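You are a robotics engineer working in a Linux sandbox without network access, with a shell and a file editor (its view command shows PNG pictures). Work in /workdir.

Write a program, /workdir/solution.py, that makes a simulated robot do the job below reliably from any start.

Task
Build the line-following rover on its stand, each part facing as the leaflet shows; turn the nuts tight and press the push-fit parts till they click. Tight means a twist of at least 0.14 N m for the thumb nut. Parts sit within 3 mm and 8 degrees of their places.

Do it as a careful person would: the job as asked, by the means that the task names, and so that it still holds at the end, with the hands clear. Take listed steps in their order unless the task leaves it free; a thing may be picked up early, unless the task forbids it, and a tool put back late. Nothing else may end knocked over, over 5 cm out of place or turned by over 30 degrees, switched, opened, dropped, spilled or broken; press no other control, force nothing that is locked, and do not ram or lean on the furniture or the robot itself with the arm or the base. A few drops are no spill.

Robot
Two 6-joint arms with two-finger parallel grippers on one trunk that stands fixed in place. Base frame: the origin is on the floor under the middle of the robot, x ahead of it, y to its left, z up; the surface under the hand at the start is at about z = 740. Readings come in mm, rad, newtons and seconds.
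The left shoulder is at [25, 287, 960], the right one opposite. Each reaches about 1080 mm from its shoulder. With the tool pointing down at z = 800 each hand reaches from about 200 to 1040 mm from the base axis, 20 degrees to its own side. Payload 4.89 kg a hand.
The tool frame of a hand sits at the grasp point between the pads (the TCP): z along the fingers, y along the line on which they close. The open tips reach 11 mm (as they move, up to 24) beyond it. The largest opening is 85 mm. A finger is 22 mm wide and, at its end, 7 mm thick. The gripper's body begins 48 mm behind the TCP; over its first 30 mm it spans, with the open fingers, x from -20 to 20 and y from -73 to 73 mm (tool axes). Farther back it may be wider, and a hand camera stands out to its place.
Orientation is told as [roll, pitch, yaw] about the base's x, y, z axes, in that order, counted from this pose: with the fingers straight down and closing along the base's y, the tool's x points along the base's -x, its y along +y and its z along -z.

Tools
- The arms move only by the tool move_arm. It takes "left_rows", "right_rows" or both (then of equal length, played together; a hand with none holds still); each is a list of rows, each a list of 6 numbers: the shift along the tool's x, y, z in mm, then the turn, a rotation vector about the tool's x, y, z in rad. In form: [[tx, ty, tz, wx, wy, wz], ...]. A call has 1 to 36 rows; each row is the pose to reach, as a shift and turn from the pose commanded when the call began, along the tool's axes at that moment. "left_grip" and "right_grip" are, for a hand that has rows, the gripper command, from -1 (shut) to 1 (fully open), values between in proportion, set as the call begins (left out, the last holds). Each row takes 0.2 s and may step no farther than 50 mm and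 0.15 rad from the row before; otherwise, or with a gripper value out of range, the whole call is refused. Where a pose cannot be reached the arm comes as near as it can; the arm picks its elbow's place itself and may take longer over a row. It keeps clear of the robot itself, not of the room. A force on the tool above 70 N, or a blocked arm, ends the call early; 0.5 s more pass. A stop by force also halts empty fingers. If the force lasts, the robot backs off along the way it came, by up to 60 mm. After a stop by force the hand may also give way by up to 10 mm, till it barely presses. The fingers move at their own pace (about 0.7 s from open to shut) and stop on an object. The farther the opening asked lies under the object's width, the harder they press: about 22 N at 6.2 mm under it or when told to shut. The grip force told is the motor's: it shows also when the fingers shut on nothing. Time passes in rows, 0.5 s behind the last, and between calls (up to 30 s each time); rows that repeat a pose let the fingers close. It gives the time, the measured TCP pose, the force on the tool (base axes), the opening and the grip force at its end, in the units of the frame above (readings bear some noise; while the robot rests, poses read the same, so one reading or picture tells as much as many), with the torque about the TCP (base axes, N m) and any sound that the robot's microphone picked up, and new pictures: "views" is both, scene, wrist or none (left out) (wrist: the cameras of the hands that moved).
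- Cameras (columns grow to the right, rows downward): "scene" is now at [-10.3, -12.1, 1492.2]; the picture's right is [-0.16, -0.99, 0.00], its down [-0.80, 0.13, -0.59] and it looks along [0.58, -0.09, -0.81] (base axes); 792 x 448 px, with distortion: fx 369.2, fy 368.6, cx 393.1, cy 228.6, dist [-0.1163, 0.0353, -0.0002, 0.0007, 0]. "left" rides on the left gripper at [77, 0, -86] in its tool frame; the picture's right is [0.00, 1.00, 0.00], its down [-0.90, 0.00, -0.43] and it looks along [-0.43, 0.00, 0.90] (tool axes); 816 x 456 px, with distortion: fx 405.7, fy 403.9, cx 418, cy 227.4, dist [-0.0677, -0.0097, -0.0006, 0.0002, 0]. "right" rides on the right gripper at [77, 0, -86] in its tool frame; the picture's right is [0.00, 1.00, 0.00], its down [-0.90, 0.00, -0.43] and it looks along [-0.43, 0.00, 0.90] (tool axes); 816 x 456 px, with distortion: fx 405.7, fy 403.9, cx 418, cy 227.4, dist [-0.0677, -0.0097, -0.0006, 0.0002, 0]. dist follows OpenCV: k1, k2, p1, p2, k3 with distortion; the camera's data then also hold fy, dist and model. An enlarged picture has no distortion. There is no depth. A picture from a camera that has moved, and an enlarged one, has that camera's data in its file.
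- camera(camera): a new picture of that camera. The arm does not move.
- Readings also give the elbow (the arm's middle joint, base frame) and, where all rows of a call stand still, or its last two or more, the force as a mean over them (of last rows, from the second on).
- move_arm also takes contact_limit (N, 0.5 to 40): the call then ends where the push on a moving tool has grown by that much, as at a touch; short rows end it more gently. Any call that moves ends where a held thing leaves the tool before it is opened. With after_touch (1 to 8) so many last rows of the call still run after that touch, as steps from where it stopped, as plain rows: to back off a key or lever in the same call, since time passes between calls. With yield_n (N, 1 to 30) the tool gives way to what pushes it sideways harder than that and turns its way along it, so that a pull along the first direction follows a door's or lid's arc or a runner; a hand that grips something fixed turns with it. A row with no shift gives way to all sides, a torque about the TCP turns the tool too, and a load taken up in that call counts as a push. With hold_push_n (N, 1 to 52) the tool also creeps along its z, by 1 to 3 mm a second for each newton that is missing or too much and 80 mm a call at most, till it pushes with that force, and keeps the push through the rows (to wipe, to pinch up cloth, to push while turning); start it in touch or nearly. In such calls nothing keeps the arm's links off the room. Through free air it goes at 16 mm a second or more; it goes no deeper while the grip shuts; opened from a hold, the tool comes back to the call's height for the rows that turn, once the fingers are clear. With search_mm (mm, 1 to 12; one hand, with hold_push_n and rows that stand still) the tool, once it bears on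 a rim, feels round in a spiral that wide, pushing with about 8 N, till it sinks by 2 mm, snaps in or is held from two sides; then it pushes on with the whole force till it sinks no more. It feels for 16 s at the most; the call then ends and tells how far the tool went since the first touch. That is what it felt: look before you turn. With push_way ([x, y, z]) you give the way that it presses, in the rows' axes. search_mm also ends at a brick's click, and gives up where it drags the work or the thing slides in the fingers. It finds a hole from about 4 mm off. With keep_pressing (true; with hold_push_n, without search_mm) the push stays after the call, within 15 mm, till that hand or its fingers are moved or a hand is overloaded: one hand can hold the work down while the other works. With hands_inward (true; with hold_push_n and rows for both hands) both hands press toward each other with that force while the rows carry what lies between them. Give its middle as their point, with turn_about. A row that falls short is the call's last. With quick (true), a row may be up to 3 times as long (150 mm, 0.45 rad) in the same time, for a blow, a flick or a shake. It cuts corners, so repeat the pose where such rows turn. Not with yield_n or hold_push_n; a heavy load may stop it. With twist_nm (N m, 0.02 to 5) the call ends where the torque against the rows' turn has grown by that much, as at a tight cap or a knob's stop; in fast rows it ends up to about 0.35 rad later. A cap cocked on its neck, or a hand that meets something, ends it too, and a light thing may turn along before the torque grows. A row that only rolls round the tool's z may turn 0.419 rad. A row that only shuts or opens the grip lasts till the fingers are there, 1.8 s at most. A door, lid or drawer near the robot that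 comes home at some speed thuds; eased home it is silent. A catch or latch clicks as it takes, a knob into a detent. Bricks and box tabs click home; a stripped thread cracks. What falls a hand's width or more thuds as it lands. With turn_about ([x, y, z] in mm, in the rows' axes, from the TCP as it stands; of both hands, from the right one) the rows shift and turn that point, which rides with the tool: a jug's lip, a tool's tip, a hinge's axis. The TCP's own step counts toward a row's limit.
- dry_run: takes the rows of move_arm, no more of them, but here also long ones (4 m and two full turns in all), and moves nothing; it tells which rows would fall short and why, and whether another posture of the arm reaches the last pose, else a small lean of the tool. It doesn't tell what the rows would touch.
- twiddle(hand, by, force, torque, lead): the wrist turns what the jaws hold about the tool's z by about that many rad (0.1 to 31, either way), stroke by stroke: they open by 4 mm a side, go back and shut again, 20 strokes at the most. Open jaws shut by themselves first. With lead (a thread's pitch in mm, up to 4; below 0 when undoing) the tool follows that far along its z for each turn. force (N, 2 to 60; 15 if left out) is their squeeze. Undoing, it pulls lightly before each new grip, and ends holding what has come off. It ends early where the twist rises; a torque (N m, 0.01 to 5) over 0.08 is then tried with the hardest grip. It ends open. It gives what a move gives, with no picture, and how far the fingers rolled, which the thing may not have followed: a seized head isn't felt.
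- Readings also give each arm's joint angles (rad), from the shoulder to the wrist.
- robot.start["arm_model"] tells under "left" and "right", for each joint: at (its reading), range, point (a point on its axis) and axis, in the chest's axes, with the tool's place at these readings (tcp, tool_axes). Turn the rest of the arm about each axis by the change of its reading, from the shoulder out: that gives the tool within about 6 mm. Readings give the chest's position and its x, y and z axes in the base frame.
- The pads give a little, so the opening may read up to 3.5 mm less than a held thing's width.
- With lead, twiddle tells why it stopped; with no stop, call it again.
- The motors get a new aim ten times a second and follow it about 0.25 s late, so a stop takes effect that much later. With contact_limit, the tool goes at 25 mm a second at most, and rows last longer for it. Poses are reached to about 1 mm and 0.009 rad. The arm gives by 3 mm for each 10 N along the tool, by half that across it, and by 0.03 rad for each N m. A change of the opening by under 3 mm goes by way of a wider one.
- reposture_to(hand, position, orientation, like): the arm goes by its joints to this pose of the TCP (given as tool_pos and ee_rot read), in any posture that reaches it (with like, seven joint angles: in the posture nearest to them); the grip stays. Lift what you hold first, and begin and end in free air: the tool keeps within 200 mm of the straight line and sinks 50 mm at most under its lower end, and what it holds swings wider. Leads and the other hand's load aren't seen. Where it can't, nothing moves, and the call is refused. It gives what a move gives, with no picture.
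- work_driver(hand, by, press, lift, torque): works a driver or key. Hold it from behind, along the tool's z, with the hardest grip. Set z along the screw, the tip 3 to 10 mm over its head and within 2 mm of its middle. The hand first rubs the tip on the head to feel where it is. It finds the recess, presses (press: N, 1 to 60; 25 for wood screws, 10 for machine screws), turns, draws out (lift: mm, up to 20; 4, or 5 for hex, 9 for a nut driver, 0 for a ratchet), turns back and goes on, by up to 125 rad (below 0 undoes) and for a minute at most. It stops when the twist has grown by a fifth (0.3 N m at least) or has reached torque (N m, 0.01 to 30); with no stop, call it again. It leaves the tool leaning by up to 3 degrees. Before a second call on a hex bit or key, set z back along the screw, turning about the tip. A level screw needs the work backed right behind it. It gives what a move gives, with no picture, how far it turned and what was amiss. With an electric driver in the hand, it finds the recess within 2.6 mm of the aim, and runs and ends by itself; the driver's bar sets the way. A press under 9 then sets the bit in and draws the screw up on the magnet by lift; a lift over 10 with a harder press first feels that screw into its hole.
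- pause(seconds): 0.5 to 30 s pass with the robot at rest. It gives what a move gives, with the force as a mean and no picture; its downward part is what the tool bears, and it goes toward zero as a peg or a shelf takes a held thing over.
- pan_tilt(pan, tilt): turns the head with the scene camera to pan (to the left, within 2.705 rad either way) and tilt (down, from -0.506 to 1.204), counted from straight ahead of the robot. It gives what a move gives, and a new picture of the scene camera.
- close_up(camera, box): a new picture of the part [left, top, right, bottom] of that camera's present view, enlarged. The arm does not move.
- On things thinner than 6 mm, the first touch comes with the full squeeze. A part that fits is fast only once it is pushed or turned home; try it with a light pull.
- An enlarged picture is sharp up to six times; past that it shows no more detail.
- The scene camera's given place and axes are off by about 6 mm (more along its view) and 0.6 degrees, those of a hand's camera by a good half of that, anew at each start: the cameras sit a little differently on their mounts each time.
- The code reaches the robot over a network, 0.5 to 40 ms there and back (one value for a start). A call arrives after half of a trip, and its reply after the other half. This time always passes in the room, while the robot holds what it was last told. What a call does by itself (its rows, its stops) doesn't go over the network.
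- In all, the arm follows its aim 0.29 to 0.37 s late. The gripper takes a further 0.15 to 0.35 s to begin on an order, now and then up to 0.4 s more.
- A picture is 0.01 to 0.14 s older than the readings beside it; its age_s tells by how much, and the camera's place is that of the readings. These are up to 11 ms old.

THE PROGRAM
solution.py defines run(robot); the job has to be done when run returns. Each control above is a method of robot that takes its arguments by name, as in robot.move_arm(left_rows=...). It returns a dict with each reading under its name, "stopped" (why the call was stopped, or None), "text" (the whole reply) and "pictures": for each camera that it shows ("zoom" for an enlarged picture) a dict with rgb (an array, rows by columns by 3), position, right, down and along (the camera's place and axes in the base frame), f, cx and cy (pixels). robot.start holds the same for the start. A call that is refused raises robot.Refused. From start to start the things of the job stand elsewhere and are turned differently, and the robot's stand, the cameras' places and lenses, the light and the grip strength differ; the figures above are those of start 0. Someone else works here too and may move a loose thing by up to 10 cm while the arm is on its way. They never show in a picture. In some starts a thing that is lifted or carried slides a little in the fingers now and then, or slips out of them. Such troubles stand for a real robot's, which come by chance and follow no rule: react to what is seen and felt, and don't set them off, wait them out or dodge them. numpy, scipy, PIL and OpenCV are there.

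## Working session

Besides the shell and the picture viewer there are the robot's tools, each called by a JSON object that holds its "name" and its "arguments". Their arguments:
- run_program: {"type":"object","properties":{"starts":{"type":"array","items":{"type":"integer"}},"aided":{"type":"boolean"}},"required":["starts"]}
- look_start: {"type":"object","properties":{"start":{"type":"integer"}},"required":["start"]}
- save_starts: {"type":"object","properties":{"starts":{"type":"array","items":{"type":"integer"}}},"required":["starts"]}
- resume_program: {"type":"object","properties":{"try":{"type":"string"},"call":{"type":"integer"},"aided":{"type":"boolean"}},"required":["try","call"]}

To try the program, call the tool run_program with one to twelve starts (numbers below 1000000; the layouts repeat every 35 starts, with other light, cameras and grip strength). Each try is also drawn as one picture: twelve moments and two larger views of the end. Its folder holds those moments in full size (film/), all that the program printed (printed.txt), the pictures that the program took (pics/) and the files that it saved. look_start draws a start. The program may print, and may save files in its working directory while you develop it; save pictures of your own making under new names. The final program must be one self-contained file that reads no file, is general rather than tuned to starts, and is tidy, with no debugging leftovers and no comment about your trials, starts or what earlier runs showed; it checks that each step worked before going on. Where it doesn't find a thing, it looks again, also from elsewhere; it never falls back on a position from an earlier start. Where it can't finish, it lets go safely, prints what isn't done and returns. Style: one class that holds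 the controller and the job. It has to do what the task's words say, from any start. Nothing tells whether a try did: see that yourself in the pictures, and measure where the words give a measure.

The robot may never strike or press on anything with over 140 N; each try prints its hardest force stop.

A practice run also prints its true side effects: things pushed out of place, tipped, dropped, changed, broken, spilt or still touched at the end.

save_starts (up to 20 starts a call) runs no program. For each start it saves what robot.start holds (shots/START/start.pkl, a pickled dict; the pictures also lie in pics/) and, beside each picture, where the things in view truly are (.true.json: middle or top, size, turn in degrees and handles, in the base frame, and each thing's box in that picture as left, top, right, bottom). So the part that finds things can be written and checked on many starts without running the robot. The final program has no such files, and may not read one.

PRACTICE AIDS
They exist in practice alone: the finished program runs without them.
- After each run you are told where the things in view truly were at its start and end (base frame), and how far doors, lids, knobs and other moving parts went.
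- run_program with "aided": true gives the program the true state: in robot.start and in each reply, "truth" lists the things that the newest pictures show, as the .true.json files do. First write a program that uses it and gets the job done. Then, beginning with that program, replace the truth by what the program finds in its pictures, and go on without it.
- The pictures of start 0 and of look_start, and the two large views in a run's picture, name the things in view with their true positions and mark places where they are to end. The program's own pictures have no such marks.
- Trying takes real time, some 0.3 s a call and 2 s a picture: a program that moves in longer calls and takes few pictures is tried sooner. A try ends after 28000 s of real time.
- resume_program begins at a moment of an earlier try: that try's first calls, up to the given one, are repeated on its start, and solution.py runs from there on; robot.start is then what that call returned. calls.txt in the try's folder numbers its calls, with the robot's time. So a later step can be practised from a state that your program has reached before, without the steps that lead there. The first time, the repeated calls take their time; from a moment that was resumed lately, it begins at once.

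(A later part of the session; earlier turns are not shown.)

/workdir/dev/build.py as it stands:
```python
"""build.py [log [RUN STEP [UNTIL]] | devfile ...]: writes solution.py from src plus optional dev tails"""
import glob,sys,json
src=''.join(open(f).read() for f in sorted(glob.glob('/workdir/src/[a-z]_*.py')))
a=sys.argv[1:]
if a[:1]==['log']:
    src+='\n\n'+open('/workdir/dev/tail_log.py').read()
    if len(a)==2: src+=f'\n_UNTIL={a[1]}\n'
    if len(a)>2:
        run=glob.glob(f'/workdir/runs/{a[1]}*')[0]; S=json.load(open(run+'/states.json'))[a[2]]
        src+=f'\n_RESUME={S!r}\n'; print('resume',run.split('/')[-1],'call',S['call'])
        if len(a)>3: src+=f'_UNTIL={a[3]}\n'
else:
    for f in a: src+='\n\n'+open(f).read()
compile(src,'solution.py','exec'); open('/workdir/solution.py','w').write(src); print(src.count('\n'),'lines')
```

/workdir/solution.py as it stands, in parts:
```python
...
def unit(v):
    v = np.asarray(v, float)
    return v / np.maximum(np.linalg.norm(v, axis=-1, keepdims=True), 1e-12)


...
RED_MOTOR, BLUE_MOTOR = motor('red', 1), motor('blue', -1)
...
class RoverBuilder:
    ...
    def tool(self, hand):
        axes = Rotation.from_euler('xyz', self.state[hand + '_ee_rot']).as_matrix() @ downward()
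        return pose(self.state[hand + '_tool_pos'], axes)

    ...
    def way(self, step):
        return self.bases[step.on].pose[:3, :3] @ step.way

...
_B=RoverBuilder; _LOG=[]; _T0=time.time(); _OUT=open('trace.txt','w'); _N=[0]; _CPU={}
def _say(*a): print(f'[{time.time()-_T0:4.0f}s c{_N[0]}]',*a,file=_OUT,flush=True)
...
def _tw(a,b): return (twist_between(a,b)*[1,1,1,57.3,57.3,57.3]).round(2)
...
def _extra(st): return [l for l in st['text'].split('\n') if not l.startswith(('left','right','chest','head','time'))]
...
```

```bash
cd /workdir; sed -e 's/  */ /g' runs/016_start2/trace.txt | cut -c1-230 | head -120
```

```text
[ 207s c72] chassis [585. 89.8 771.9] z[-0. 0. 1.] x[ 1. -0. -0.] [('left', array([ 0.63, -0.52, -1.55, -0.2 , -0.17, -0.23])), ('right', array([ 2.18, -1.44, -0.67, -0.22, -0.25, -0.11]))] missing []
[ 207s c72] == 0 red motor
[ 231s c77] locate red motor True [529. 214.8 759.2] z[0.01 0. 1. ] x[ 0.19 -0.98 0. ] moved [1.1 0.01] views [30, 31] share 0.64
[ 233s c77] plan left w 21.6 open 34.6 cost 1.1 take z [-0.01 -0. -1. ] goal [644.7 132.8 812.2] z[ 0. -0. -1.] x[-1. 0. -0.] spare 197
[ 247s c87] take w 20.7 [-0.11 0. 0.14 -0.03 0.01 0.06] view 32
[ 253s c90] aim held [ 0.45 -0.03 -0.92 -0.14 -0.08 -0.12] base [-0.4 0.08 0.31 -0.02 -0.08 -0.02] view 33
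[ 261s c96] adv 5.5 [0. 0.3 7.8] 2.0:1!touch [ 1.3 -0.7 2. ] F [-0.8, 0.5, 0.7] w 20.7
[ 262s c97] adv 22 [ 1.3 -0.7 2. ] 0.7:-1!snap!touch [ 0.7 -0.6 0.7] F [-2.4, 0.1, -1.0] w 20.7
[ 267s c101] seated view 34 [ 0.78 -1.17 0.51 -0.49 -0.17 -0.54] clicked True
[ 267s c101] == 1 blue motor
[ 281s c107] locate blue motor True [527.8 -9.8 751.4] z[0.02 0.08 1. ] x[ 0.99 -0.13 -0.01] moved [0.73 0.01] views [35, 36] share 0.69
[ 285s c107] plan left w 21.6 open 28.6 cost 0.8 take z [ 0.24 -0.11 -0.97] goal [630.2 46.8 807.8] z[ 0.26 -0. -0.97] x[-0.97 0. -0.26] spare 245
[ 304s c120] take w 20.6 [ 0.57 0. -0.44 -0.2 0.07 -0.01] view 37
[ 309s c123] aim held [ 0.06 0.15 -0.45 -0.4 -0.43 -0.22] base [ 0.55 -0.39 -0.02 -0.07 -0.07 -0.62] view 38
[ 316s c129] adv 5.5 [0. 0.4 6.9] 1.0:-1 [-0.1 0.4 1. ] F [0.0, -0.7, -0.6] w 20.6
[ 319s c132] adv 22 [-0.1 0.4 1. ] 0.8:0!touch -0.3:3!snap -0.3:0 [-0.1 0.5 -0.3] F [0.3, 0.4, 0.3] w 20.6
[ 324s c136] seated view 39 [-0.07 0.16 0.09 0.4 -0.19 0.11] clicked True
[ 324s c136] == 2 wheel
[ 333s c140] locate wheel True [589.8 244.6 775.5] z[-0.11 0.05 0.99] x[-0.99 -0. -0.11] moved [1.94 3.05] views [40, 41] share 0.65
[ 334s c140] plan left w 56 open 69 cost 0.0 take z [-0. -0.05 -1. ] goal [665. 161.8 797. ] z[ 0. -0. -1.] x[-0.01 -1. 0. ] spare 242
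[ 344s c146] take w 54.9 [-0.24 0. 0.54 0.16 -0.15 -0.04] view 42
[ 350s c149] aim held [-1.41 -0.03 0.4 -0. -2.68 0.03] base [ 0.01 0.04 0.12 -0.05 -0.02 0.17] view 43
[ 358s c155] adv 5.5 [-0.4 14.5 0.6] 6.3:-0 [0.1 6.3 0.6] F [0.7, -0.3, -2.8] w 54.9
[ 360s c156] adv 14 [0.1 6.3 0.6] -0.2:1!snap!touch [ 0.1 -0.2 0.1] F [0.1, 0.7, -1.7] w 54.9
[ 364s c160] seated view 44 [ 0.12 -0.26 -0.12 -0.08 0. -0.03] clicked True
[ 364s c160] == 3 wheel
[ 379s c167] locate wheel True [589.9 -66.3 775.4] z[-0.16 0.01 0.99] x[0.99 0. 0.16] moved [0.44 0.02] views [45, 46] share 0.61
[ 386s c167] plan NONE
[ 390s c167] RELAY right w 56 open 69 cost 0.0 take z [ 0. -0.01 -1. ] goal [503.2 -79.6 792. ] z[ 0. -0. -1.] x[ 0. 1. -0.] spare 290
[ 401s c173] take w 54.7 [ 0.54 0. 0.11 -0.23 -0.05 -0.1 ] view 47
[ 406s c176] . {'contact_limit': 3} d [503.9 -79.1 789.1] F [0.2, 0.0, 0.6] w 54.7 ['touch']
[ 408s c178] put down [503.85 -75.59 775.45]
[ 419s c183] locate wheel True [504.6 -75.5 775.3] z[ 0.14 -0. 0.99] x[ 0.99 0. -0.14] moved [0.82 0.01] views [48, 49] share 0.75
[ 425s c183] plan NONE
[ 428s c183] RELAY right w 56 open 69 cost 0.0 take z [-0. 0. -1.] goal [503.2 -79.6 792. ] z[ 0. -0. -1.] x[ 0. 1. -0.] spare 250
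[ 442s c190] take w 55.4 [-0.24 0. 0.11 0. 0.16 -0.17] view 50
[ 449s c193] . {'contact_limit': 3} d [503.1 -78.8 788.7] F [-1.0, -0.9, -0.9] w 55.4 ['touch']
[ 452s c195] put down [503.1 -76.06 775.06]
[ 465s c200] locate wheel True [503.8 -76. 775.9] z[ 0.23 -0. 0.97] x[ 0.97 0. -0.23] moved [1.11 0. ] views [51, 52] share 0.75
[ 470s c200] plan NONE
[ 472s c200] RELAY right w 56 open 69 cost 0.0 take z [-0. 0. -1.] goal [503.2 -79.6 792. ] z[ 0. 0. -1.] x[ 0. -1. -0.] spare 249
[ 487s c208] take w 54.7 [0.04 0. 0.21 0. 0.16 0.2 ] view 53
[ 493s c211] . {'contact_limit': 3} d [503.7 -79.5 789.2] F [-0.2, -0.1, 0.4] w 54.7 ['touch']
[ 496s c213] put down [503.69 -76.5 775.47]
[ 508s c218] locate wheel True [503.3 -76.4 775.7] z[-0.28 0. 0.96] x[0.96 0.01 0.28] moved [0.44 0.01] views [54, 55] share 0.73
[ 514s c218] plan NONE
[ 518s c218] RELAY right w 56 open 69 cost 0.0 take z [ 0. -0. -1.] goal [503.2 -79.6 792. ] z[ 0. -0. -1.] x[ 0. 1. -0.] spare 249
[ 533s c225] take w 54.9 [-0.49 0. 0.12 0.23 0.1 0. ] view 56
[ 542s c228] . {'contact_limit': 3} d [503.8 -79.6 789.4] F [0.0, -0.2, -0.1] w 54.9 ['touch']
[ 546s c230] put down [503.85 -77.12 775.75]
[ 546s c230] STEP FAILED
[ 546s c230] == 4 cell
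[ 570s c237] locate cell True [426.9 181. 748.5] z[-0.09 -0.16 0.98] x[ 0.9 -0.43 0.01] moved [0.76 0.01] views [57, 58] share 0.84
[ 575s c237] plan left w 18 open 25 cost 0.0 take z [ 0.01 -0. -1. ] goal [578.3 106.7 803. ] z[ 0. -0. -1.] x[-1. 0.01 -0. ] spare 118
[ 587s c246] take w 17.7 [-0.57 0. -0.33 0.11 0.07 0.05] view 59
[ 592s c249] aim held [ 0.36 0.01 -0.86 -0. 0.38 -0.17] base [-0.25 -0.28 -0.03 0.04 0.1 -0.1 ] view 60
[ 598s c255] adv 5.5 [ 0.9 0.4 16.2] 10.2:-1 [-0.4 -0.1 10.2] F [-0.7, -0.4, -1.0] w 17.7
[ 614s c266] adv 27 [-0.4 -0.1 10.2] 6.8:-0!touch 6.8:2 6.6:5 6.2:6 5.7:9 5.4:9 2.6:8 1.8:8 1.1:9!snap 1.1:6 1.0:1 [-0.3 0.4 1. ] F [-0.2, 0.3, -0.1] w 17.7
[ 620s c270] seated view 61 [ 0.23 0.38 0.1 -0.01 -0.74 -0.34] clicked True
[ 620s c270] == 5 cell
[ 633s c275] locate cell True [460.3 481.4 754.1] z[0.21 0.18 0.96] x[ 0.06 -0.98 0.17] moved [0.83 0.01] views [62, 63] share 0.82
[ 633s c275] plan left w 18 open 31 cost 0.0 take z [ 0.01 -0.17 -0.98] goal [577.7 72.4 803.1] z[ 0. -0. -1.] x[-1. 0.01 -0. ] spare 96
[ 644s c282] take w 17.5 [-0.53 0. -0.37 -0.39 -0.25 0.09] view 64
[ 654s c286] aim held [ 0.18 -0.05 -0.39 -0. 0.15 -0. ] base [ 0.05 0.59 0.02 -0.11 0.07 -0.12] view 65
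[ 663s c292] adv 5.5 [ 0. -0.5 16.2] 11.1:-1 [-0.5 -0.6 11.1] F [0.8, -0.7, -0.9] w 17.5
[ 680s c302] adv 27 [-0.5 -0.6 11.1] 6.6:-3!touch 6.6:-0 6.6:5 6.2:6 5.5:9 4.9:11 2.0:9 0.8:8!snap 0.8:4 0.8:1 [-0.1 -0.7 0.8] F [0.2, 0.2, 0.9] w 17.5
[ 685s c306] seated view 66 [ 0.43 -0.03 0.27 -0.01 -0.73 -0.08] clicked True
[ 685s c306] == 6 line sensor
[ 697s c311] locate line sensor True [558.9 403.6 758.2] z[0.01 0.04 1. ] x[-0.98 0.19 0. ] moved [0.99 0.01] views [67, 68] share 0.58
[ 699s c311] plan left w 16 open 29 cost 0.0 take z [-0.01 -0.04 -1. ] goal [502.2 117. 805.6] z[-0. -0. -1.] x[-1. 0.01 0. ] spare 189
[ 710s c318] take w 14.5 [-0.12 0. 0.17 -0.08 0.01 -0.16] view 69
[ 717s c321] aim held [ 0.21 -0.07 -0.47 -0.47 1.41 0.14] base [ 0.07 0.36 0.06 0.1 -0.04 0.07] view 70
[ 724s c327] adv 5.5 [-0.1 -0.4 8.5] 2.5:1 [ 0.7 -0.3 2.5] F [-0.3, -0.1, 0.7] w 14.5
[ 726s c328] adv 22 [ 0.7 -0.3 2.5] 0.3:-2!snap!touch [ 0. -0.1 0.3] F [-1.1, 0.0, -2.3] w 14.5
[ 730s c332] seated view 71 [ 0.51 -0.03 0.26 -0.06 0.37 -0.56] clicked True
[ 730s c332] == 7 line sensor
[ 745s c338] locate line sensor True [ 409.1 -165.4 747.5] z[-0.95 -0.32 -0.01] x[ 0.32 -0.95 -0.02] moved [0.32 0.03] views [72, 73] share 0.72
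[ 745s c338] plan left w 22 open 35 cost 2.5 take z [ 0.82 0.29 -0.5 ] goal [501.8 81.2 810.2] z[-0.01 -0.5 -0.87] x[ 0.01 0.87 -0.5 ] spare 25
[ 755s c342] TRAVEL FAILED left [ 337.7 -190.4 790.6] z[ 0.82 0.29 -0.5 ] x[0.48 0.14 0.87] from [ 347.2 -133.2 1080.6] z[ 0.78 0.27 -0.57] x[0.47 0.36 0.81]
[ 755s c342] TAKE FAILED w 35.4 False view 73
[ 769s c349] locate line sensor True [ 408.9 -165.3 747.4] z[-0.95 -0.32 -0. ] x[ 0.32 -0.95 -0.02] moved [0.19 0. ] views [74, 75] share 0.74
[ 770s c349] plan left w 22 open 35 cost 2.5 take z [ 0.82 0.29 -0.5 ] goal [501.8 81.2 810.2] z[-0.01 -0.5 -0.87] x[ 0.01 0.87 -0.5 ] spare 25
[ 778s c353] TRAVEL FAILED left [ 337.5 -190.2 790.5] z[ 0.82 0.29 -0.5 ] x[0.48 0.14 0.87] from [ 350.2 -133.3 1079. ] z[ 0.78 0.27 -0.57] x[0.47 0.36 0.81]
[ 778s c353] TAKE FAILED w 35.2 False view 75
[ 797s c360] locate line sensor True [ 408.9 -165.4 747.2] z[-0.95 -0.32 -0.01] x[ 0.32 -0.95 -0.02] moved [0.18 0. ] views [76, 77] share 0.73
[ 798s c360] plan left w 22 open 35 cost 2.5 take z [ 0.82 0.28 -0.5 ] goal [501.8 81.2 810.2] z[-0.01 -0.5 -0.87] x[ 0.01 0.87 -0.5 ] spare 25
[ 809s c364] TRAVEL FAILED left [ 337.5 -190.2 790.3] z[ 0.82 0.28 -0.5 ] x[0.47 0.14 0.87] from [ 351.7 -135.2 1081.3] z[ 0.77 0.27 -0.57] x[0.47 0.35 0.81]
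[ 809s c364] TAKE FAILED w 35.5 False view 77
[ 826s c371] locate line sensor True [ 409.2 -165.5 747.2] z[-0.95 -0.31 -0. ] x[ 0.31 -0.95 -0.02] moved [0.23 0. ] views [78, 79] share 0.74
[ 827s c371] plan left w 22 open 35 cost 2.5 take z [ 0.82 0.28 -0.5 ] goal [501.8 81.2 810.2] z[-0.01 -0.5 -0.87] x[ 0.01 0.87 -0.5 ] spare 25
[ 838s c375] TRAVEL FAILED left [ 337.7 -190. 790.5] z[ 0.82 0.28 -0.5 ] x[0.48 0.14 0.87] from [ 350.8 -134.8 1079.2] z[ 0.78 0.27 -0.57] x[0.47 0.35 0.81]
[ 838s c375] TAKE FAILED w 34.5 False view 79
[ 838s c375] STEP FAILED
[ 838s c375] == 8 spacer
[ 849s c380] locate spacer True [453.4 82.9 754.5] z[0. 0.01 1. ] x[ 0.99 -0.13 -0. ] moved [0.75 0.03] views [80, 81] share 0.46
[ 857s c380] plan left w 12 open 25 cost 0.0 take z [-0. -0.01 -1. ] goal [532.5 134.9 812.7] z[ 0. -0. -1.] x[-0.01 -1. 0. ] spare 204
[ 870s c389] take w 11.8 [ 0.36 0. 0.49 -0.08 -0.14 -0.04] view 82
[ 877s c392] aim held [-0.14 -0.02 0.15 0.28 -0.51 0. ] base [ 0.56 -0.22 0.2 -0.14 -0.05 -0.08] view 83
[ 885s c398] adv 5.5 [-0.6 -0.5 46.8] 41.9:1 [-0.6 0.4 41.9] F [-0.1, 0.2, 0.5] w 11.8
[ 901s c408] adv 8 [-0.6 0.4 41.9] -0.7:1!touch -0.7:2 -0.7:5 -0.7:5 -0.8:7 -0.8:10 -0.8:3 -0.8:3 -0.7:0 [-0.5 -0.4 -0.7] F [-0.4, 0.1, -0.2] w 11.8
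[ 906s c412] seated view 84 [-0.01 -0.86 -0.39 1.45 -0.03 0. ] clicked False
[ 906s c412] == 9 spacer
[ 916s c417] locate spacer True [426.6 34.2 754.8] z[0. 0.02 1. ] x[ 0.94 -0.35 0.01] moved [0.65 0.02] views [85, 86] share 0.39
[ 920s c417] plan left w 12 open 25 cost 0.0 take z [-0. -0.02 -1. ] goal [532. 46.8 813.1] z[ 0. -0. -1.] x[ 0.87 0.49 -0. ] spare 216
[ 933s c427] take w 12.3 [-0.28 0. -0.22 -0.19 0.18 0.16] view 87
[ 942s c431] aim held [-0.33 0.01 -0.08 0.06 -0.8 0. ] base [ 0.06 0.17 0.04 0.03 -0.04 0.27] view 88
[ 948s c437] adv 5.5 [ 0.2 0.5 46.4] 43.1:0 [ 0.2 0.7 43.1] F [0.3, -0.9, 0.2] w 12.3
[ 954s c444] adv 5.5 [-0.1 -0.6 47.5] 40.8:0 [ 0. -0.5 40.8] F [-0.3, 0.0, 0.3] w 12.3
[ 970s c454] adv 8 [ 0. -0.5 40.8] -1.1:0!touch -1.3:2 -1.3:2 -1.3:5 -1.3:6 -1.3:8 -1.3:10 -1.3:4 -1.3:1 [ 0.1 -0.8 -1.3] F [0.0, 0.2, 0.5] w 12.3
[ 975s c458] seated view 89 [ 0.81 -0.46 -0.23 -0.32 1.18 -0.01] clicked False
[ 975s c458] == 10 spacer
[ 984s c463] locate spacer True [395.4 250.4 754.4] z[0.01 0.01 1. ] x[ 0.94 -0.34 -0.01] moved [0.72 0.01] views [90, 91] share 0.45
[ 991s c463] plan left w 12 open 25 cost 0.0 take z [-0.01 -0.01 -1. ] goal [609. 139.1 812.9] z[ 0. -0. -1.] x[-1. 0.01 -0. ] spare 61
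[1006s c471] take w 11.6 [-0.34 0. -0.04 -0.18 0.02 -0.36] view 92
[1014s c474] aim held [-0.09 -0.01 0.06 -0.06 -0.85 0. ] base [-0.39 -0.41 -0. 0.18 0.02 0.13] view 93
[1022s c480] adv 5.5 [-0. -0. 46.5] 42.6:2 [ 0.3 0.6 42.6] F [-0.1, -0.7, 1.9] w 11.6
[1044s c489] adv 8 [ 0.3 0.6 42.6] -1.1:1!touch -1.2:3 -1.2:3 -1.2:5 -1.2:7 -1.2:10 -1.2:5 -1.1:1 [-0.1 0.6 -1.1] F [0.4, -0.9, 0.6] w 11.6
[1049s c493] seated view 94 [-0.69 0.26 -0.31 0.01 -0.36 0. ] clicked False
[1049s c493] == 11 spacer
[1060s c498] locate spacer True [400.8 312. 754.4] z[0.01 0.01 1. ] x[ 0.98 -0.17 -0.01] moved [1.06 0.02] views [95, 96] share 0.5
```

```bash
cd /workdir && sed -e 's/  */ /g' runs/016_start2/trace.txt | cut -c1-260 | tail -n +127 | grep -v "^ \|^Trace"| head -75
```

```text
[1171s c573] == 12 deck
[1186s c578] locate deck True [837.9 352.9 750.8] z[0.03 0.1 0.99] x[-0.78 0.63 -0.04] moved [0.46 0.01] views [100, 101] share 0.41
[1188s c578] plan left w 57 open 70 cost 0.0 take z [-0.03 -0.1 -0.99] goal [589.9 89.6 826.8] z[ 0. -0. -1.] x[-1. 0. -0.] spare 156
[1205s c587] take w 57.5 [ 0.18 0. -0.2 0.09 -0.26 -0.13] view 102
[1215s c591] aim held [ 0.16 -0.11 -0.07 0.13 -0.07 -0.07] base [-0.06 -0. -0.31 -0.02 0.1 -0.26] view 103
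[1225s c596] adv 5.5 [ 0. 0.3 16.9] 11.4:-1 [-0.6 -0.6 11.4] F [0.8, -0.3, -0.5] w 57.5
[1277s c613] adv 8 [-0.6 -0.6 11.4] 4.3:0!touch 4.3:-0 4.1:2 4.1:3 4.1:3 3.9:5 0.3:3 0.7:-0 0.7:-1 -0.2:1 -0.1:2 -0.2:5 -0.2:5 -0.2:7 -0.2:10 -0.2:5 -0.1:1 [-0.2 -0.3 -0.1] F [-0.2, 0.4, 0.8] w 57.0
[1283s c617] seated view 104 [-0.17 -0.15 -0.04 0.23 0. -0.35] clicked False
[1283s c617] == 13 thumb nut
[1296s c623] locate thumb nut True [ 476.1 -138. 754.4] z[ 0. -0. 1.] x[1. 0.09 0. ] moved [0.65 0.03] views [105, 106] share 0.69
[1296s c623] plan right w 21 open 34 cost 0.0 take z [-0. 0. -1.] goal [532.3 134.2 837.7] z[ 0. -0. -1.] x[ 0.7 -0.71 0. ] spare 189
[1306s c628] take w 20.9 [-0.41 0. 0.43 -0.1 0.02 -0.05] view 107
[1314s c631] aim held [ 0.11 -0.13 -0.11 -0.18 0.1 -0. ] base [ 0.5 0.08 0.11 -0.01 -0.04 0.21] view 108
[1323s c637] adv 5.5 [-0.3 0. 13.9] 7.2:-0 [-0.8 0. 7.2] F [0.6, -0.1, -0.2] w 20.9
[1412s c638] twiddle [533.1, 135.0, 843.3] ['fingers rolled: 16.93', 'strokes: 7']
[1500s c639] twiddle [532.4, 134.5, 840.8] ['fingers rolled: 15.708', 'strokes: 6']
[1580s c640] twiddle [532.6, 133.8, 839.8] ['fingers rolled: 8.447', 'strokes: 5', 'stopped: the twist at the wrist rose to the torque asked for']
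[1580s c640] tighten True [-0.08 0.11 1.68] ['fingers rolled: 8.447', 'strokes: 5', 'stopped: the twist at the wrist rose to the torque asked for']
[1587s c644] seated view 109 [-0.48 -0.57 0.04 -0.54 1.61 -0.01] clicked True
[1587s c644] == 14 thumb nut
[1600s c649] locate thumb nut True [ 682.7 -170.2 746.3] z[ 0.02 -0.01 1. ] x[ 1. 0. -0.02] moved [3.71 2.67] views [110, 111] share 0.68
[1601s c649] plan right w 21 open 34 cost 0.0 take z [-0.02 0.01 -1. ] goal [532.1 46.1 838.1] z[ 0. -0. -1.] x[ 0.01 1. -0. ] spare 252
[1621s c659] take w 20.8 [-0.37 0. 0.03 0.52 0.08 0.19] view 112
[1630s c662] aim held [-0.11 -0.18 -0.31 -0.1 0.1 0. ] base [-0.25 0.11 -0.21 0.04 -0.06 0.36] view 113
[1641s c668] adv 5.5 [-0. -0.7 12.9] 8.3:1 [-0.2 -0.2 8.3] F [1.2, 1.2, 1.4] w 20.8
[1679s c669] twiddle [532.2, 45.9, 847.7] ['fingers rolled: 0.89', 'strokes: 2', 'stopped: the grip shut on nothing']
[1682s c670] twiddle [532.2, 45.9, 847.7] ['fingers rolled: 0.0', 'strokes: 0', 'stopped: the jaws are shut, and hold nothing']
[1686s c671] twiddle [532.2, 45.9, 847.7] ['fingers rolled: 0.0', 'strokes: 0', 'stopped: the jaws are shut, and hold nothing']
[1689s c672] twiddle [532.2, 45.9, 847.7] ['fingers rolled: 0.0', 'strokes: 0', 'stopped: the jaws are shut, and hold nothing']
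[1693s c673] twiddle [532.2, 45.9, 847.7] ['fingers rolled: 0.0', 'strokes: 0', 'stopped: the jaws are shut, and hold nothing']
[1696s c674] twiddle [532.2, 45.9, 847.7] ['fingers rolled: 0.0', 'strokes: 0', 'stopped: the jaws are shut, and hold nothing']
[1696s c674] tighten False [ 0.15 -0.51 10.22] ['fingers rolled: 0.0', 'strokes: 0', 'stopped: the jaws are shut, and hold nothing']
[1700s c678] NOT SEATED view 114 [ 2.58 0.47 1.15 0.38 -2.08 0.01] clicked False
[1700s c678] FINISH FAILED view 114
[1713s c684] locate thumb nut True [532.8 45.2 817.1] z[-0.03 -0. 1. ] x[ 0.96 -0.29 0.02] moved [4.22 0.01] views [115, 116] share 0.54
[1713s c684] NOT SEATED view 116 [ 0.73 -0.59 4.79 0.28 -1.35 0. ] clicked False
[1714s c684] plan left w 21 open 34 cost 0.0 take z [ 0.03 0. -1. ] goal [532.1 45.8 837.8] z[ 0. -0. -1.] x[ 0.71 0.71 -0. ] spare 298
[1726s c693] take w 20.6 [0.02 0. 0.2 0.1 0.23 0.22] view 117
[1818s c694] twiddle [532.3, 46.0, 840.8] ['fingers rolled: 18.85', 'strokes: 7']
[1923s c695] twiddle [531.9, 46.5, 843.8] ['fingers rolled: 10.716', 'strokes: 6', 'stopped: the grip shut on nothing']
[1929s c696] twiddle [531.9, 46.5, 843.8] ['fingers rolled: 0.0', 'strokes: 0', 'stopped: the jaws are shut, and hold nothing']
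[1935s c697] twiddle [531.9, 46.5, 843.8] ['fingers rolled: 0.0', 'strokes: 0', 'stopped: the jaws are shut, and hold nothing']
[1941s c698] twiddle [531.9, 46.5, 843.8] ['fingers rolled: 0.0', 'strokes: 0', 'stopped: the jaws are shut, and hold nothing']
[1947s c699] twiddle [531.9, 46.5, 843.8] ['fingers rolled: 0.0', 'strokes: 0', 'stopped: the jaws are shut, and hold nothing']
TypeError: unsupported operand type(s) for -: 'float' and 'NoneType'
[1947s c699] cpu {'play': 2, 'travel': 9, 'picture': 2, 'look': 13, 'go_and_look': 18, 'calibrate': 7, 'sweep': 3, 'find_furniture': 3, 'find_parts': 90, 'survey': 112, 'locate': 58, 'plan_seating': 68, 'grasp': 7, 'aim': 4, 'finish': 5, 'do': 153, 'plan_relay
```

```bash
cd /workdir && sed -e 's/  */ /g' runs/016_start0/trace.txt | cut -c1-230 | head -52
```

```text
[ 202s c71] chassis [585. -9.9 771.8] z[0. 0. 1.] x[ 1. 0. -0.] [('left', array([ 3.26, -1.26, 2.65, 0.03, -0. , 0.14])), ('right', array([-1.18, -0.31, -0.36, -0.15, 0.09, -0.01]))] missing ['spacer', 'spacer', 'spacer', 'spacer'
[ 202s c71] == 0 red motor
[ 225s c76] locate red motor True [399.6 141. 750. ] z[-1. -0.04 -0. ] x[ 0.04 -1. 0. ] moved [1.47 0.1 ] views [30, 31] share 0.7
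[ 227s c76] plan NONE
[ 229s c76] RELAY right w 55.6 open 68.6 cost 1.3 take z [ 0.71 0.03 -0.71] goal [ 503. -226.5 776.7] z[ 0. 0.71 -0.71] x[0. 0.71 0.71] spare 130
[ 246s c85] take w 54.6 [-0.13 0. 0.55 -0.2 -0.06 0.03] view 32
[ 256s c89] . {'contact_limit': 3} d [ 502.7 -226.9 774.3] F [0.2, 0.4, 0.2] w 54.6 ['touch']
[ 258s c91] put down [ 502.56 -211.98 759.3 ]
[ 270s c96] locate red motor True [ 502.3 -211.6 759.2] z[-0. -0.01 1. ] x[-1. -0.01 -0. ] moved [0.47 0.01] views [33, 34] share 0.65
[ 271s c96] plan left w 21.6 open 34.6 cost 0.0 take z [ 0. 0.01 -1. ] goal [644.6 33.1 805.1] z[ 0. -0. -1.] x[-1. -0. -0.] spare 149
[ 285s c105] TAKE FAILED w 34.9 False view 35
[ 316s c115] locate red motor False [ 520.2 -219.9 781.5] z[ 0.75 -0.63 0.21] x[0.02 0.34 0.94] moved [29.74 1.63] views [36, 37, 38] share -0.36
[ 334s c122] HUNT red motor [ 520.18 -219.9 781.46] ['[ 571.2 -254.7 759.6] z[-0.04 -0.1 0.99] x[-0.95 0.31 -0.01]']
[ 334s c122] STEP FAILED
[ 334s c122] == 1 blue motor
[ 346s c127] locate blue motor True [ 495.1 -305.1 759.4] z[ 0.01 -0. 1. ] x[ 0.03 -1. -0. ] moved [1.42 0.13] views [42, 43] share 0.63
[ 348s c127] plan right w 21.6 open 28.6 cost 0.3 take z [-0.01 0. -1. ] goal [637.1 -52.9 805.1] z[ 0. -0. -1.] x[-1. -0. -0.] spare 142
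[ 356s c133] take w 20.8 [ 0.05 0. 0.25 0.14 0.06 -0.14] view 44
[ 363s c136] aim held [ 0.57 -0.15 -0.82 -0.11 -0.26 -0.04] base [-0.42 -0.4 0.29 -0.02 -0.08 0.24] view 45
[ 369s c142] adv 5.5 [-0.1 0.1 6.8] 1.8:-0!touch [-0. 0.1 1.8] F [-0.9, -0.5, -0.1] w 20.8
[ 370s c143] adv 22 [-0. 0.1 1.8] 1.2:-2!snap!touch [-0.2 -0.4 1.2] F [0.5, 0.3, -1.5] w 20.8
[ 374s c147] seated view 46 [ 0.42 -0.08 0.4 0.48 -0.07 0.27] clicked True
[ 374s c147] == 2 wheel
[ 387s c153] locate wheel True [590. 146. 775.4] z[ 0.16 -0.01 0.99] x[-0.99 -0. 0.16] moved [0.55 3.11] views [47, 48] share 0.57
[ 389s c153] plan left w 56 open 69 cost 0.0 take z [ 0. 0.01 -1. ] goal [663.2 63.2 796.9] z[ 0. -0. -1.] x[ 0. -1. 0.] spare 286
[ 398s c163] take w 54.7 [-0.63 0. 0.1 -0.17 -0.28 0.01] view 49
[ 402s c166] aim held [-0.31 -0.1 0.27 -0. 0.36 0.04] base [ 0.59 -0.14 -0. -0.11 0.03 -0.08] view 50
[ 409s c172] adv 5.5 [-0.6 14.8 0.2] 5.6:-0 [ 0.4 5.6 -0.3] F [0.3, -0.4, -0.3] w 54.7
[ 426s c185] adv 14 [ 0.4 5.6 -0.3] -3.3:0!touch -3.3:-0 -3.6:3 -3.7:3 -3.7:6 -3.7:6 -3.8:9 -4.2:12 -4.2:12 -4.3:14 -4.1:7 -4.0:3 -3.9:1 [ 0.2 -3.9 -0.3] F [-0.3, 0.5, 0.1] w 54.7
[ 431s c189] FINISH FAILED view 51
[ 450s c196] locate wheel False [666.3 80.5 764.2] z[ 0.73 0.68 -0.06] x[ 0.65 -0.68 0.34] moved [27.97 1.22] views [52, 53, 54] share 0.0
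[ 470s c204] HUNT wheel [666.28 80.51 764.25] ['[ 589.7 -166. 775.7] z[ 0.09 -0.02 1. ] x[ 1. -0. -0.09]', '[668.1 93.7 753.2] z[-0.09 -1. -0.05] x[ 0.99 -0.08 -0.14]']
[ 482s c209] locate wheel True [668.3 93.6 752.9] z[ 0.15 -0.99 -0.09] x[ 0.98 0.16 -0.12] moved [0.39 0.01] views [58, 59] share 0.78
[ 501s c209] plan NONE
[ 522s c209] RELAY right w 56 open 69 cost 0.8 take z [ 0.43 -0.41 -0.8 ] goal [ 479.2 -202.4 792.2] z[ 0. -0.71 -0.71] x[-0. -0.71 0.71] spare 134
[ 554s c217] take w 55.4 [ 0.68 0. -0.21 -0.26 -0.11 -0.06] view 60
[ 573s c221] . {'contact_limit': 3} d [ 479. -202.1 788.3] F [0.2, -0.2, 0.9] w 55.4 ['touch']
[ 574s c223] put down [ 479.1 -212.52 775.82]
[ 574s c223] STEP FAILED
[ 574s c223] == 3 wheel
[ 586s c228] locate wheel True [ 590.1 -166. 775.4] z[0.07 0. 1. ] x[ 1. 0. -0.07] moved [0.5 0.02] views [61, 62] share 0.61
[ 587s c228] plan right w 56 open 69 cost 0.0 take z [ 0. -0. -1.] goal [664.4 -83.4 797.1] z[ 0. -0. -1.] x[-0. 1. -0.] spare 277
[ 594s c234] take w 54.7 [0.24 0. 0.06 0. 0.05 0.08] view 63
[ 599s c237] aim held [-0.26 -0.2 0.01 -0. 0.3 0.01] base [-0.42 -0.5 0.22 0. -0.07 -0.98] view 64
[ 617s c249] adv 5.5 [ -0.7 -13.9 0.3] 9.4:-0!touch 8.3:1 8.3:0 7.3:1 7.1:0 6.2:1 5.2:0 [ 0. -5.2 -0.3] F [-0.3, 0.8, -0.6] w 54.7
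[ 626s c252] adv 14 [ 0. -5.2 -0.3] 0.0:2!touch -0.5:2 -1.5:1!snap [ 0.1 1.5 -0.6] F [3.2, -1.2, -1.1] w 54.7
[ 628s c253] . {} d [-0.8 2.1 0.6] F [-0.4, -0.7, -0.2] w 61.1 ['heard: pop']
[ 632s c256] NOT SEATED view 65 [-0.98 1.79 -0.99 7.67 -0.11 -3.24] clicked True
[ 632s c256] FINISH FAILED view 65
[ 650s c263] locate wheel True [662. -81.5 780.2] z[ 0.43 -0.18 0.88] x[ 0.9 0.04 -0.43] moved [2.86 0.06] views [66, 67, 68] share 0.74
[ 653s c263] plan right w 56 open 69 cost 0.2 take z [ 0.02 0.43 -0.9 ] goal [662.6 -89.1 798.4] z[ 0.01 0.26 -0.97] x[0.01 0.97 0.26] spare 203
[ 667s c270] take w 55.1 [-0.22 0. -0.14 0.14 0.03 0.1 ] view 69
```

```bash
cd /workdir && sed -e 's/  */ /g' runs/016_start0/trace.txt | cut -c1-200 | tail -n +53 | grep -v "locate.*True\| plan \| take " | head -90
```

```text
[ 674s c273] aim held [ 0.09 -0.11 -0.64 0.02 -0.27 -0.06] base [ 1.24 1.34 0.04 -0.01 -0.03 -1.11] view 70
[ 681s c276] adv 5.5 [ -0.2 -14.4 -0. ] 6.7:3 [-0.1 -6.7 0.3] F [-1.0, -2.6, 4.1] w 55.1
[ 684s c277] adv 14 [-0.1 -6.7 0.3] -1.1:-1!touch [-0.4 1.1 -0.8] F [0.1, 0.8, -0.9] w 55.1
[ 688s c281] NOT SEATED view 71 [-0.82 1.16 -0.39 7.36 -0.25 -0.78] clicked False
[ 688s c281] FINISH FAILED view 71
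[ 730s c297] aim held [-0.59 -0.14 -0.07 -0. 0.33 -0.07] base [-0.69 -0.31 -0.08 0.04 0.05 -0.03] view 76
[ 740s c303] adv 5.5 [ -0.7 -14.5 -0.3] 14.3:1!touch [ -0.5 -14.3 0.3] F [-0.6, -0.6, 3.8] w 55.2
[ 745s c307] adv 5.5 [ -0.7 -14.7 0.5] 10.4:-1!touch [ -0.1 -10.4 0.5] F [-0.2, 1.0, 3.4] w 55.2
[ 750s c311] adv 5.5 [ 0.1 -14.5 -0.1] 11.1:-1!touch [ 1.4 -11.2 0.1] F [-1.5, 0.9, 2.4] w 55.2
[ 761s c318] adv 5.5 [ -1. -14.4 0. ] 7.8:-1!touch [-0.8 -7.8 1. ] F [-0.7, 1.3, 3.2] w 55.2
[ 768s c323] adv 5.5 [ -0.6 -14.5 0.9] 8.2:-1!touch [-0.8 -8.2 1.2] F [1.1, 1.0, 1.7] w 55.2
[ 772s c327] adv 5.5 [ 0.1 -14.5 -0.6] 14.0:-2!touch [ 0.5 -14. -0.5] F [0.7, 2.1, 3.6] w 55.2
[ 778s c331] adv 5.5 [ -1.4 -14.6 0.2] 6.6:-1!touch [-0.7 -6.6 1.1] F [-0.9, 0.8, 3.4] w 55.2
[ 779s c332] adv 14 [-0.7 -6.6 1.1] 6.5:-1!touch [-0.9 -6.5 0.3] F [0.1, 0.6, 3.2] w 55.2
[ 785s c336] FINISH FAILED view 77
[ 870s c360] aim held [ 0.55 -0.22 -0.17 -0. 0.52 -0.34] base [-0.16 0.68 -0.04 0.04 0.01 -0.35] view 85
[ 878s c364] adv 5.5 [ -0.6 -14.5 -0.2] 6.3:2 [ 0. -6.3 -0.2] F [1.4, -1.9, 4.3] w 55.4
[ 880s c365] adv 14 [ 0. -6.3 -0.2] 0.6:-1!touch [ 0.1 -0.6 -1.6] F [-0.6, 0.9, 2.4] w 55.4
[ 884s c369] NOT SEATED view 86 [-0.82 0.7 -0.42 8.38 -0.34 -2.62] clicked False
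[ 884s c369] FINISH FAILED view 86
[ 884s c369] STEP FAILED
[ 884s c369] == 4 cell
[ 915s c385] aim held [ 0.09 -0.08 -0.41 -0. -0.11 0.17] base [-0.06 -0.73 0.9 0.03 0.46 0.31] view 90
[ 924s c391] adv 5.5 [-0.7 0.3 15.8] 10.8:0 [-0.4 0.4 10.8] F [0.5, 0.1, 0.3] w 17.5
[ 935s c401] adv 27 [-0.4 0.4 10.8] 8.5:-1!touch 8.5:2 8.4:5 7.8:7 7.4:8 7.0:11 4.4:8 2.8:8!snap 2.8:5 2.8:1 [-0.2 -0.1 2.8] F [0.1, 0.2, -0.1] w 17.5
[ 938s c405] seated view 91 [ 1.08 -0.48 0.59 -0.05 -1.61 0.32] clicked True
[ 938s c405] == 5 cell
[ 967s c420] aim held [ 0.07 -0.13 -0.38 0. -0.22 0.38] base [-0.05 0.2 1.11 0.65 0.71 -0.19] view 95
[ 973s c426] adv 5.5 [ 0.3 -0.5 15.4] 11.0:-1 [-0.6 -0.5 11. ] F [0.0, 0.6, -0.8] w 17.5
[ 989s c438] adv 27 [-0.6 -0.5 11. ] 6.7:-1!touch 6.7:1 6.6:4 6.1:6 5.6:8 5.4:10 5.2:11 2.2:8 0.6:8!snap 0.6:4 0.6:3 0.6:0 [-0.3 -0.6 0.6] F [0.3, 0.7, 0.6] w 17.5
[ 995s c442] seated view 96 [ 0.13 1.42 0.13 -0.02 -0.53 0.22] clicked True
[ 995s c442] == 6 line sensor
[1032s c459] aim held [ 0.06 -0.17 -0.64 -0.29 0.21 -0.09] base [-0.37 1.87 0.71 0.25 0.13 -0.13] view 100
[1036s c462] adv 5.5 [ 0. -0. 8.] 2.1:2 [0.3 0.1 2.1] F [0.4, 0.5, 1.9] w 14.9
[1037s c463] adv 22 [0.3 0.1 2.1] 1.3:-2!snap!touch [ 0. -0.1 1.3] F [0.0, 0.4, -1.7] w 14.9
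[1042s c467] seated view 101 [ 0.84 -0.17 0.38 0.36 0.4 -0.55] clicked True
[1042s c467] == 7 line sensor
[1069s c481] . {} d [482. 67.9 852.5] F [0.4, -0.8, 0.5] w 0.0 ['stopped in row 16 (left hand): the held thing left the tool; the commanded pose is now the measured one']
[1069s c481] TRAVEL FAILED left [501.5 -31.4 823.8] z[-0.03 0.02 -1. ] x[-1. 0.04 0.03] from [482. 67.9 852.5] z[-0.03 0.01 -1. ] x[-0.87 -0.5 0.02]
[1070s c482] LOST [481.5 68.23 829.25]
[1085s c489] HUNT line sensor [481.5 68.23 829.25] ['[450.7 159.3 755.7] z[-0.85 0.53 0.01] x[-0.53 -0.85 0.01]']
[1105s c497] TRAVEL FAILED right [388.4 201.7 798.9] z[ 0.72 -0.49 -0.5 ] x[ 0.44 -0.25 0.86] from [388.7 201.8 961.7] z[ 0.72 -0.49 -0.5 ] x[ 0.44 -0.25 0.86]
[1105s c497] TAKE FAILED w 35.2 False view 109
[1130s c508] TRAVEL FAILED right [388.1 201.4 798.6] z[ 0.72 -0.49 -0.5 ] x[ 0.44 -0.25 0.86] from [389.6 201.9 960.8] z[ 0.72 -0.49 -0.5 ] x[ 0.44 -0.25 0.87]
[1130s c508] TAKE FAILED w 35.6 False view 111
[1130s c508] STEP FAILED
[1130s c508] == 8 spacer
[1156s c518] locate spacer False [371.2 162.5 754.4] z[-0. -1. -0.] x[ 0.46 -0. 0.89] moved [16.26 0.25] views [112, 113, 114] share -0.13
[1179s c525] HUNT spacer [371.16 162.53 754.42] ['[450.8 332.9 762.9] z[-0.01 -0. 1. ] x[ 1. -0.03 0.01]', '[716.4 305.6 755. ] z[-0.01 0.11 0.99] x[ 0.99 0.15 -0.01]', '[439.5 46.6 755. ] z[-0.01 0. 
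[1226s c539] aim held [-0.4 -0.02 -0.09 -0.07 -0.66 -0. ] base [ 0.6 -0.55 -0.08 -0.04 0.1 -0.15] view 121
[1235s c545] adv 5.5 [ 1. -0.1 47. ] 41.8:-0 [ 0.9 -0.2 41.8] F [-0.4, -0.2, -0.2] w 12.0
[1259s c556] adv 8 [ 0.9 -0.2 41.8] -0.4:1!touch -0.4:2 -0.4:2 -0.4:5 -0.4:7 -0.4:8 -0.4:10 -0.4:5 -0.4:3 -0.3:0 [ 0.1 -0.1 -0.3] F [-0.4, 0.1, -0.1] w 12.0
[1264s c560] seated view 122 [ 0.27 -0.57 -0.29 0.78 0.23 -0.01] clicked False
[1264s c560] == 9 spacer
[1299s c575] aim held [-0.29 -0.05 -0.05 -0.06 -0.39 -0. ] base [ 0.15 0.4 0.11 0.11 -0.06 0.11] view 126
[1315s c585] adv 5.5 [ 0.7 -1. 47.1] 42.8:1!touch 42.7:2 42.8:2 42.5:4 40.7:1 [ 1.2 -0.8 40.7] F [-1.0, -1.0, -0.3] w 11.8
[1400s c636] adv 8 [ 1.2 -0.8 40.7] 32.4:-0!touch 32.2:3 32.2:3 30.2:0 30.3:-0 29.5:0 28.5:0 28.4:0 27.3:0 27.3:-0 26.3:-0 25.4:0 25.4:-0 24.3:-0 24.4:-0 23.3:-0 23.4:-0 22.2:-0 21.3:-0 21.3:-0 20.2:-
[1404s c640] seated view 127 [ 0.49 0.32 -0.29 -0.13 1.04 0.02] clicked False
[1404s c640] == 10 spacer
[1429s c652] . {} d [639.4 108.6 867.2] F [0.7, 0.2, -0.6] w 0.3 ['heard: thud', 'stopped in row 17 (left hand): the held thing left the tool; the commanded pose is now the measured one']
[1429s c652] TRAVEL FAILED left [612.4 38.6 868.6] z[-0.02 0.02 -1. ] x[-0.3 -0.95 -0.01] from [639.4 108.6 867.2] z[-0.01 0.01 -1. ] x[-0.7 -0.72 0. ]
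[1430s c653] LOST [638.96 108.73 841.84]
[1448s c660] HUNT spacer [638.96 108.73 841.84] ['[450.8 332.9 762.9] z[-0.01 -0. 1. ] x[ 1. -0.03 0.01]', '[665.1 173.8 755.1] z[-0.01 -0. 1. ] x[1. 0. 0.01]']
[1490s c675] aim held [-0.3 -0.06 -0.03 0.07 -0.32 -0. ] base [-0.18 -0.18 -0.35 -0.11 0.13 0.09] view 137
[1493s c677] adv 5.5 [ 0.9 -0.7 47.1] 42.2:0 [ 1.2 -0.6 42.2] F [0.3, 0.7, 0.2] w 11.8
[1576s c728] adv 8 [ 1.2 -0.6 42.2] 32.7:0!touch 32.8:-0 32.1:1 32.1:1 30.9:0 29.6:-0 29.7:0 28.8:-0 27.9:0 27.9:0 26.9:-0 26.9:0 25.9:-0 25.9:-0 24.8:-0 23.8:0 23.8:-0 22.8:0 21.9:0 21.9:0 20.6:-0 20
[1582s c732] seated view 138 [ 0.41 -0.65 -0.27 1.24 -0.22 -0.03] clicked False
[1582s c732] == 11 spacer
[1626s c746] aim held [-0.13 -0.01 0.01 -0.14 -0.14 -0. ] base [-0.68 -0.6 0.2 0.18 0.01 -0.14] view 142
[1636s c752] adv 5.5 [ 1.3 -1.4 47.3] 41.1:0 [ 1.2 -1. 41.1] F [0.7, 0.5, 0.3] w 11.1
[1645s c754] adv 8 [ 1.2 -1. 41.1] -0.8:2 [ 0. -0.1 -0.8] F [-0.9, -0.3, 1.9] w 11.1
[1651s c758] seated view 143 [-0.14 0.02 -0.06 0.28 -2.26 -0.05] clicked False
[1652s c758] == 12 deck
[1685s c776] aim held [ 0.09 -0.14 -0.21 -0.04 0. 0.11] base [ 0.34 -0.21 -0.25 -0.02 -0.01 0.06] view 147
[1691s c782] adv 5.5 [ 0.6 0.4 17.4] 11.8:-1 [ 0.7 0.5 11.8] F [-0.7, -0.3, -1.1] w 56.9
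[1717s c792] adv 8 [ 0.7 0.5 11.8] -0.0:-0!touch 0.1:-0 -0.1:2 -0.1:2 -0.1:5 -0.1:5 -0.1:7 -0.1:9 -0.1:5 -0.0:1 [ 0.3 0.8 -0. ] F [0.2, -0.5, 1.1] w 56.9
[1722s c796] seated view 148 [ 0.25 0.7 0.01 0.27 0.09 -0.11] clicked False
[1722s c796] == 13 thumb nut
[1756s c811] aim held [ 0.18 -0.19 -0.22 -0.14 -0. 0. ] base [ 0.37 0.7 0.2 -0.03 0.01 0.32] view 152
[1762s c814] adv 5.5 [ 0.3 -0.5 12.8] 8.4:-0 [ 0.1 -0.5 8.4] F [-0.8, -0.5, -0.1] w 20.8
[1771s c817] twiddle [534.2, 36.6, 852.7] ['fingers rolled: 0.0', 'strokes: 0', 'stopped: the jaws are shut, and hold nothing']
[1776s c818] twiddle [534.2, 36.6, 852.7] ['fingers rolled: 0.0', 'strokes: 0', 'stopped: the jaws are shut, and hold nothing']
[1781s c819] twiddle [534.2, 36.6, 852.7] ['fingers rolled: 0.0', 'strokes: 0', 'stopped: the jaws are shut, and hold nothing']
[1785s c820] twiddle [534.2, 36.6, 852.7] ['fingers rolled: 0.0', 'strokes: 0', 'stopped: the jaws are shut, and hold nothing']
[1788s c821] twiddle [534.2, 36.6, 852.7] ['fingers rolled: 0.0', 'strokes: 0', 'stopped: the jaws are shut, and hold nothing']
[1792s c822] twiddle [534.2, 36.6, 852.7] ['fingers rolled: 0.0', 'strokes: 0', 'stopped: the jaws are shut, and hold nothing']
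[1792s c822] tighten False [-0.69 0.03 10.03] ['fingers rolled: 0.0', 'strokes: 0', 'stopped: the jaws are shut, and hold nothing']
[1796s c826] NOT SEATED view 153 [-1.04 1.76 0.89 3.22 2.39 -0.04] clicked False
[1796s c826] FINISH FAILED view 153
[1813s c833] NOT SEATED view 155 [ 0.4 0.24 4.83 1.84 -1.19 -0.06] clicked False
```

```bash
cd /workdir && python dev/build.py log 016_start2 0 3 && cat >> solution.py <<'E'

_fin=_B.finish
def _exp_finish(self,hand,step):
    if step.kind is BLUE_MOTOR: return _fin(self,hand,step)
    R=self.robot; way=self.way(step)
    def go(d,w=(0,0,0),rows=3):
        A=self.tool(hand)[:3,:3]; r=[*(np.array(d,float)@A).tolist(),*(np.array(w,float)@A).tolist()]
        self.state=R.move_arm(**{hand+'_rows':[r]*rows}); x=''.join('!'+l.replace('heard: ','')[:30] for l in _extra(self.state))
        return np.array(self.state[hand+'_mean force']),np.array(self.state[hand+'_ft_torque']),x
    def test(name,d,w,n):
        out=[]; T0=self.tool(hand); k=0
        for k in range(1,n+1):
            F,T,x=go(d,w); tw=_tw(T0,self.tool(hand))
            out.append(f"{tw[:3]@unit(d):.1f}:{F@unit(d):.0f}" if np.any(d) else f"{tw[3:]@unit(w):.1f}:{T@unit(w):.2f}"); out[-1]+=x
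            if 'pop' in x or np.linalg.norm(F)>24 or np.linalg.norm(T)>0.9: break
        _say(name,' '.join(out),'F',F,'T',T)
        F,T,x2=go(-k*np.array(d,float),-k*np.array(w,float),4); _say('  back',F,T,x2,_tw(T0,self.tool(hand)))
        if 'pop' in x+x2 and 'snap' not in x2:
            out=[]
            for j in range(1,8):
                F,T,x=go(way*0.6); out.append(f"{F@way:.0f}"+x)
                if 'snap' in x: break
            F,T,x3=go(-way*0.6*(j if 'snap' not in x else max(j-2,0))); _say('  resnap',out,F,x3)
    _say('start',go((0,0,0)))
    O=(0,0,0)
    if step.kind is RED_MOTOR:
        test('yaw',O,(0,0,0.008),14); test('push -y',(0,-0.8,0),O,14); test('push +x',(0.8,0,0),O,14)
    else:
        test('pull',(0,0.7,0),O,16); test('down',(0,0,-0.6),O,8); test('x',(0.7,0,0),O,12); test('yaw',O,(0,0,0.008),12); test('roll',O,(0.008,0,0),10);test('push',(0,-0.7,0),O,16)
    self.clicked=True
    return _fin(self,hand,step)
_B.finish=_exp_finish
E
```

```text
resume 016_start2 call 72
1759 lines
```

{"name": "resume_program", "arguments": {"try": "016_start2", "call": 72}}

```text
start 2: the program ran to its end; ended at 990 s after 565 calls; force stops 0; side effects: none; picture: runs/017_start2/film.png
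truly, at the start (base frame, mm): long spacer middle [401.0, 312.0, 755.0], turned -101.0 degrees; long spacer middle [427.0, 35.0, 755.0], turned 45.0 degrees; long spacer middle [453.0, 83.0, 755.0], turned -135.0 degrees; long spacer middle [396.0, 251.0, 755.0], turned -36.0 degrees; top deck middle [838.0, 353.0, 755.0], turned 51.0 degrees; gear motor middle [529.0, 215.0, 759.0], turned -169.0 degrees; rover wheel middle [590.0, 245.0, 776.0], turned -175.0 degrees; line sensor middle [559.0, 404.0, 758.0], turned 78.0 degrees; gear motor middle [528.0, -10.0, 752.0], turned -97.0 degrees; rover wheel middle [590.0, -65.0, 776.0], turned -175.0 degrees; line sensor middle [409.0, -165.0, 747.0], turned -115.0 degrees; battery cell middle [427.0, 181.0, 749.0], turned -115.0 degrees; battery cell middle [460.0, 481.0, 754.0], turned -176.0 degrees; thumb nut middle [683.0, -170.0, 746.0], turned 21.0 degrees; thumb nut middle [539.0, -250.0, 754.0], turned -31.0 degrees; thumb nut middle [476.0, -138.0, 754.0], turned 6.0 degrees
truly, at the end (base frame, mm): long spacer middle [401.0, 312.0, 755.0], turned -101.0 degrees; long spacer middle [427.0, 35.0, 755.0], turned 45.0 degrees; long spacer middle [453.0, 83.0, 755.0], turned -135.0 degrees; long spacer middle [396.0, 251.0, 755.0], turned -36.0 degrees; top deck middle [838.0, 353.0, 755.0], turned 51.0 degrees; gear motor middle [653.0, 132.0, 786.0], turned -92.0 degrees; rover wheel middle [666.0, 158.0, 780.0], turned 152.0 degrees; line sensor middle [559.0, 404.0, 758.0], turned 78.0 degrees; gear motor middle [652.0, 45.0, 783.0], turned -91.0 degrees; rover wheel middle [590.0, -65.0, 776.0], turned -178.0 degrees; line sensor middle [409.0, -165.0, 747.0], turned -115.0 degrees; battery cell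 middle [427.0, 181.0, 749.0], turned -115.0 degrees; battery cell middle [460.0, 481.0, 754.0], turned -176.0 degrees; thumb nut middle [683.0, -170.0, 746.0], turned 21.0 degrees; thumb nut middle [539.0, -250.0, 754.0], turned -31.0 degrees; thumb nut middle [476.0, -138.0, 754.0], turned 6.0 degrees
failed 2 wheel
Not done: wheel, cell, cell, line sensor, line sensor, spacer, spacer, spacer, spacer, deck, thumb nut, thumb nut, thumb nut, thumb nut, controller, sonar, mast
real 1192 s; {'FAILED': 5, 'NOT SEATED': 4, 'pop': 4}
```

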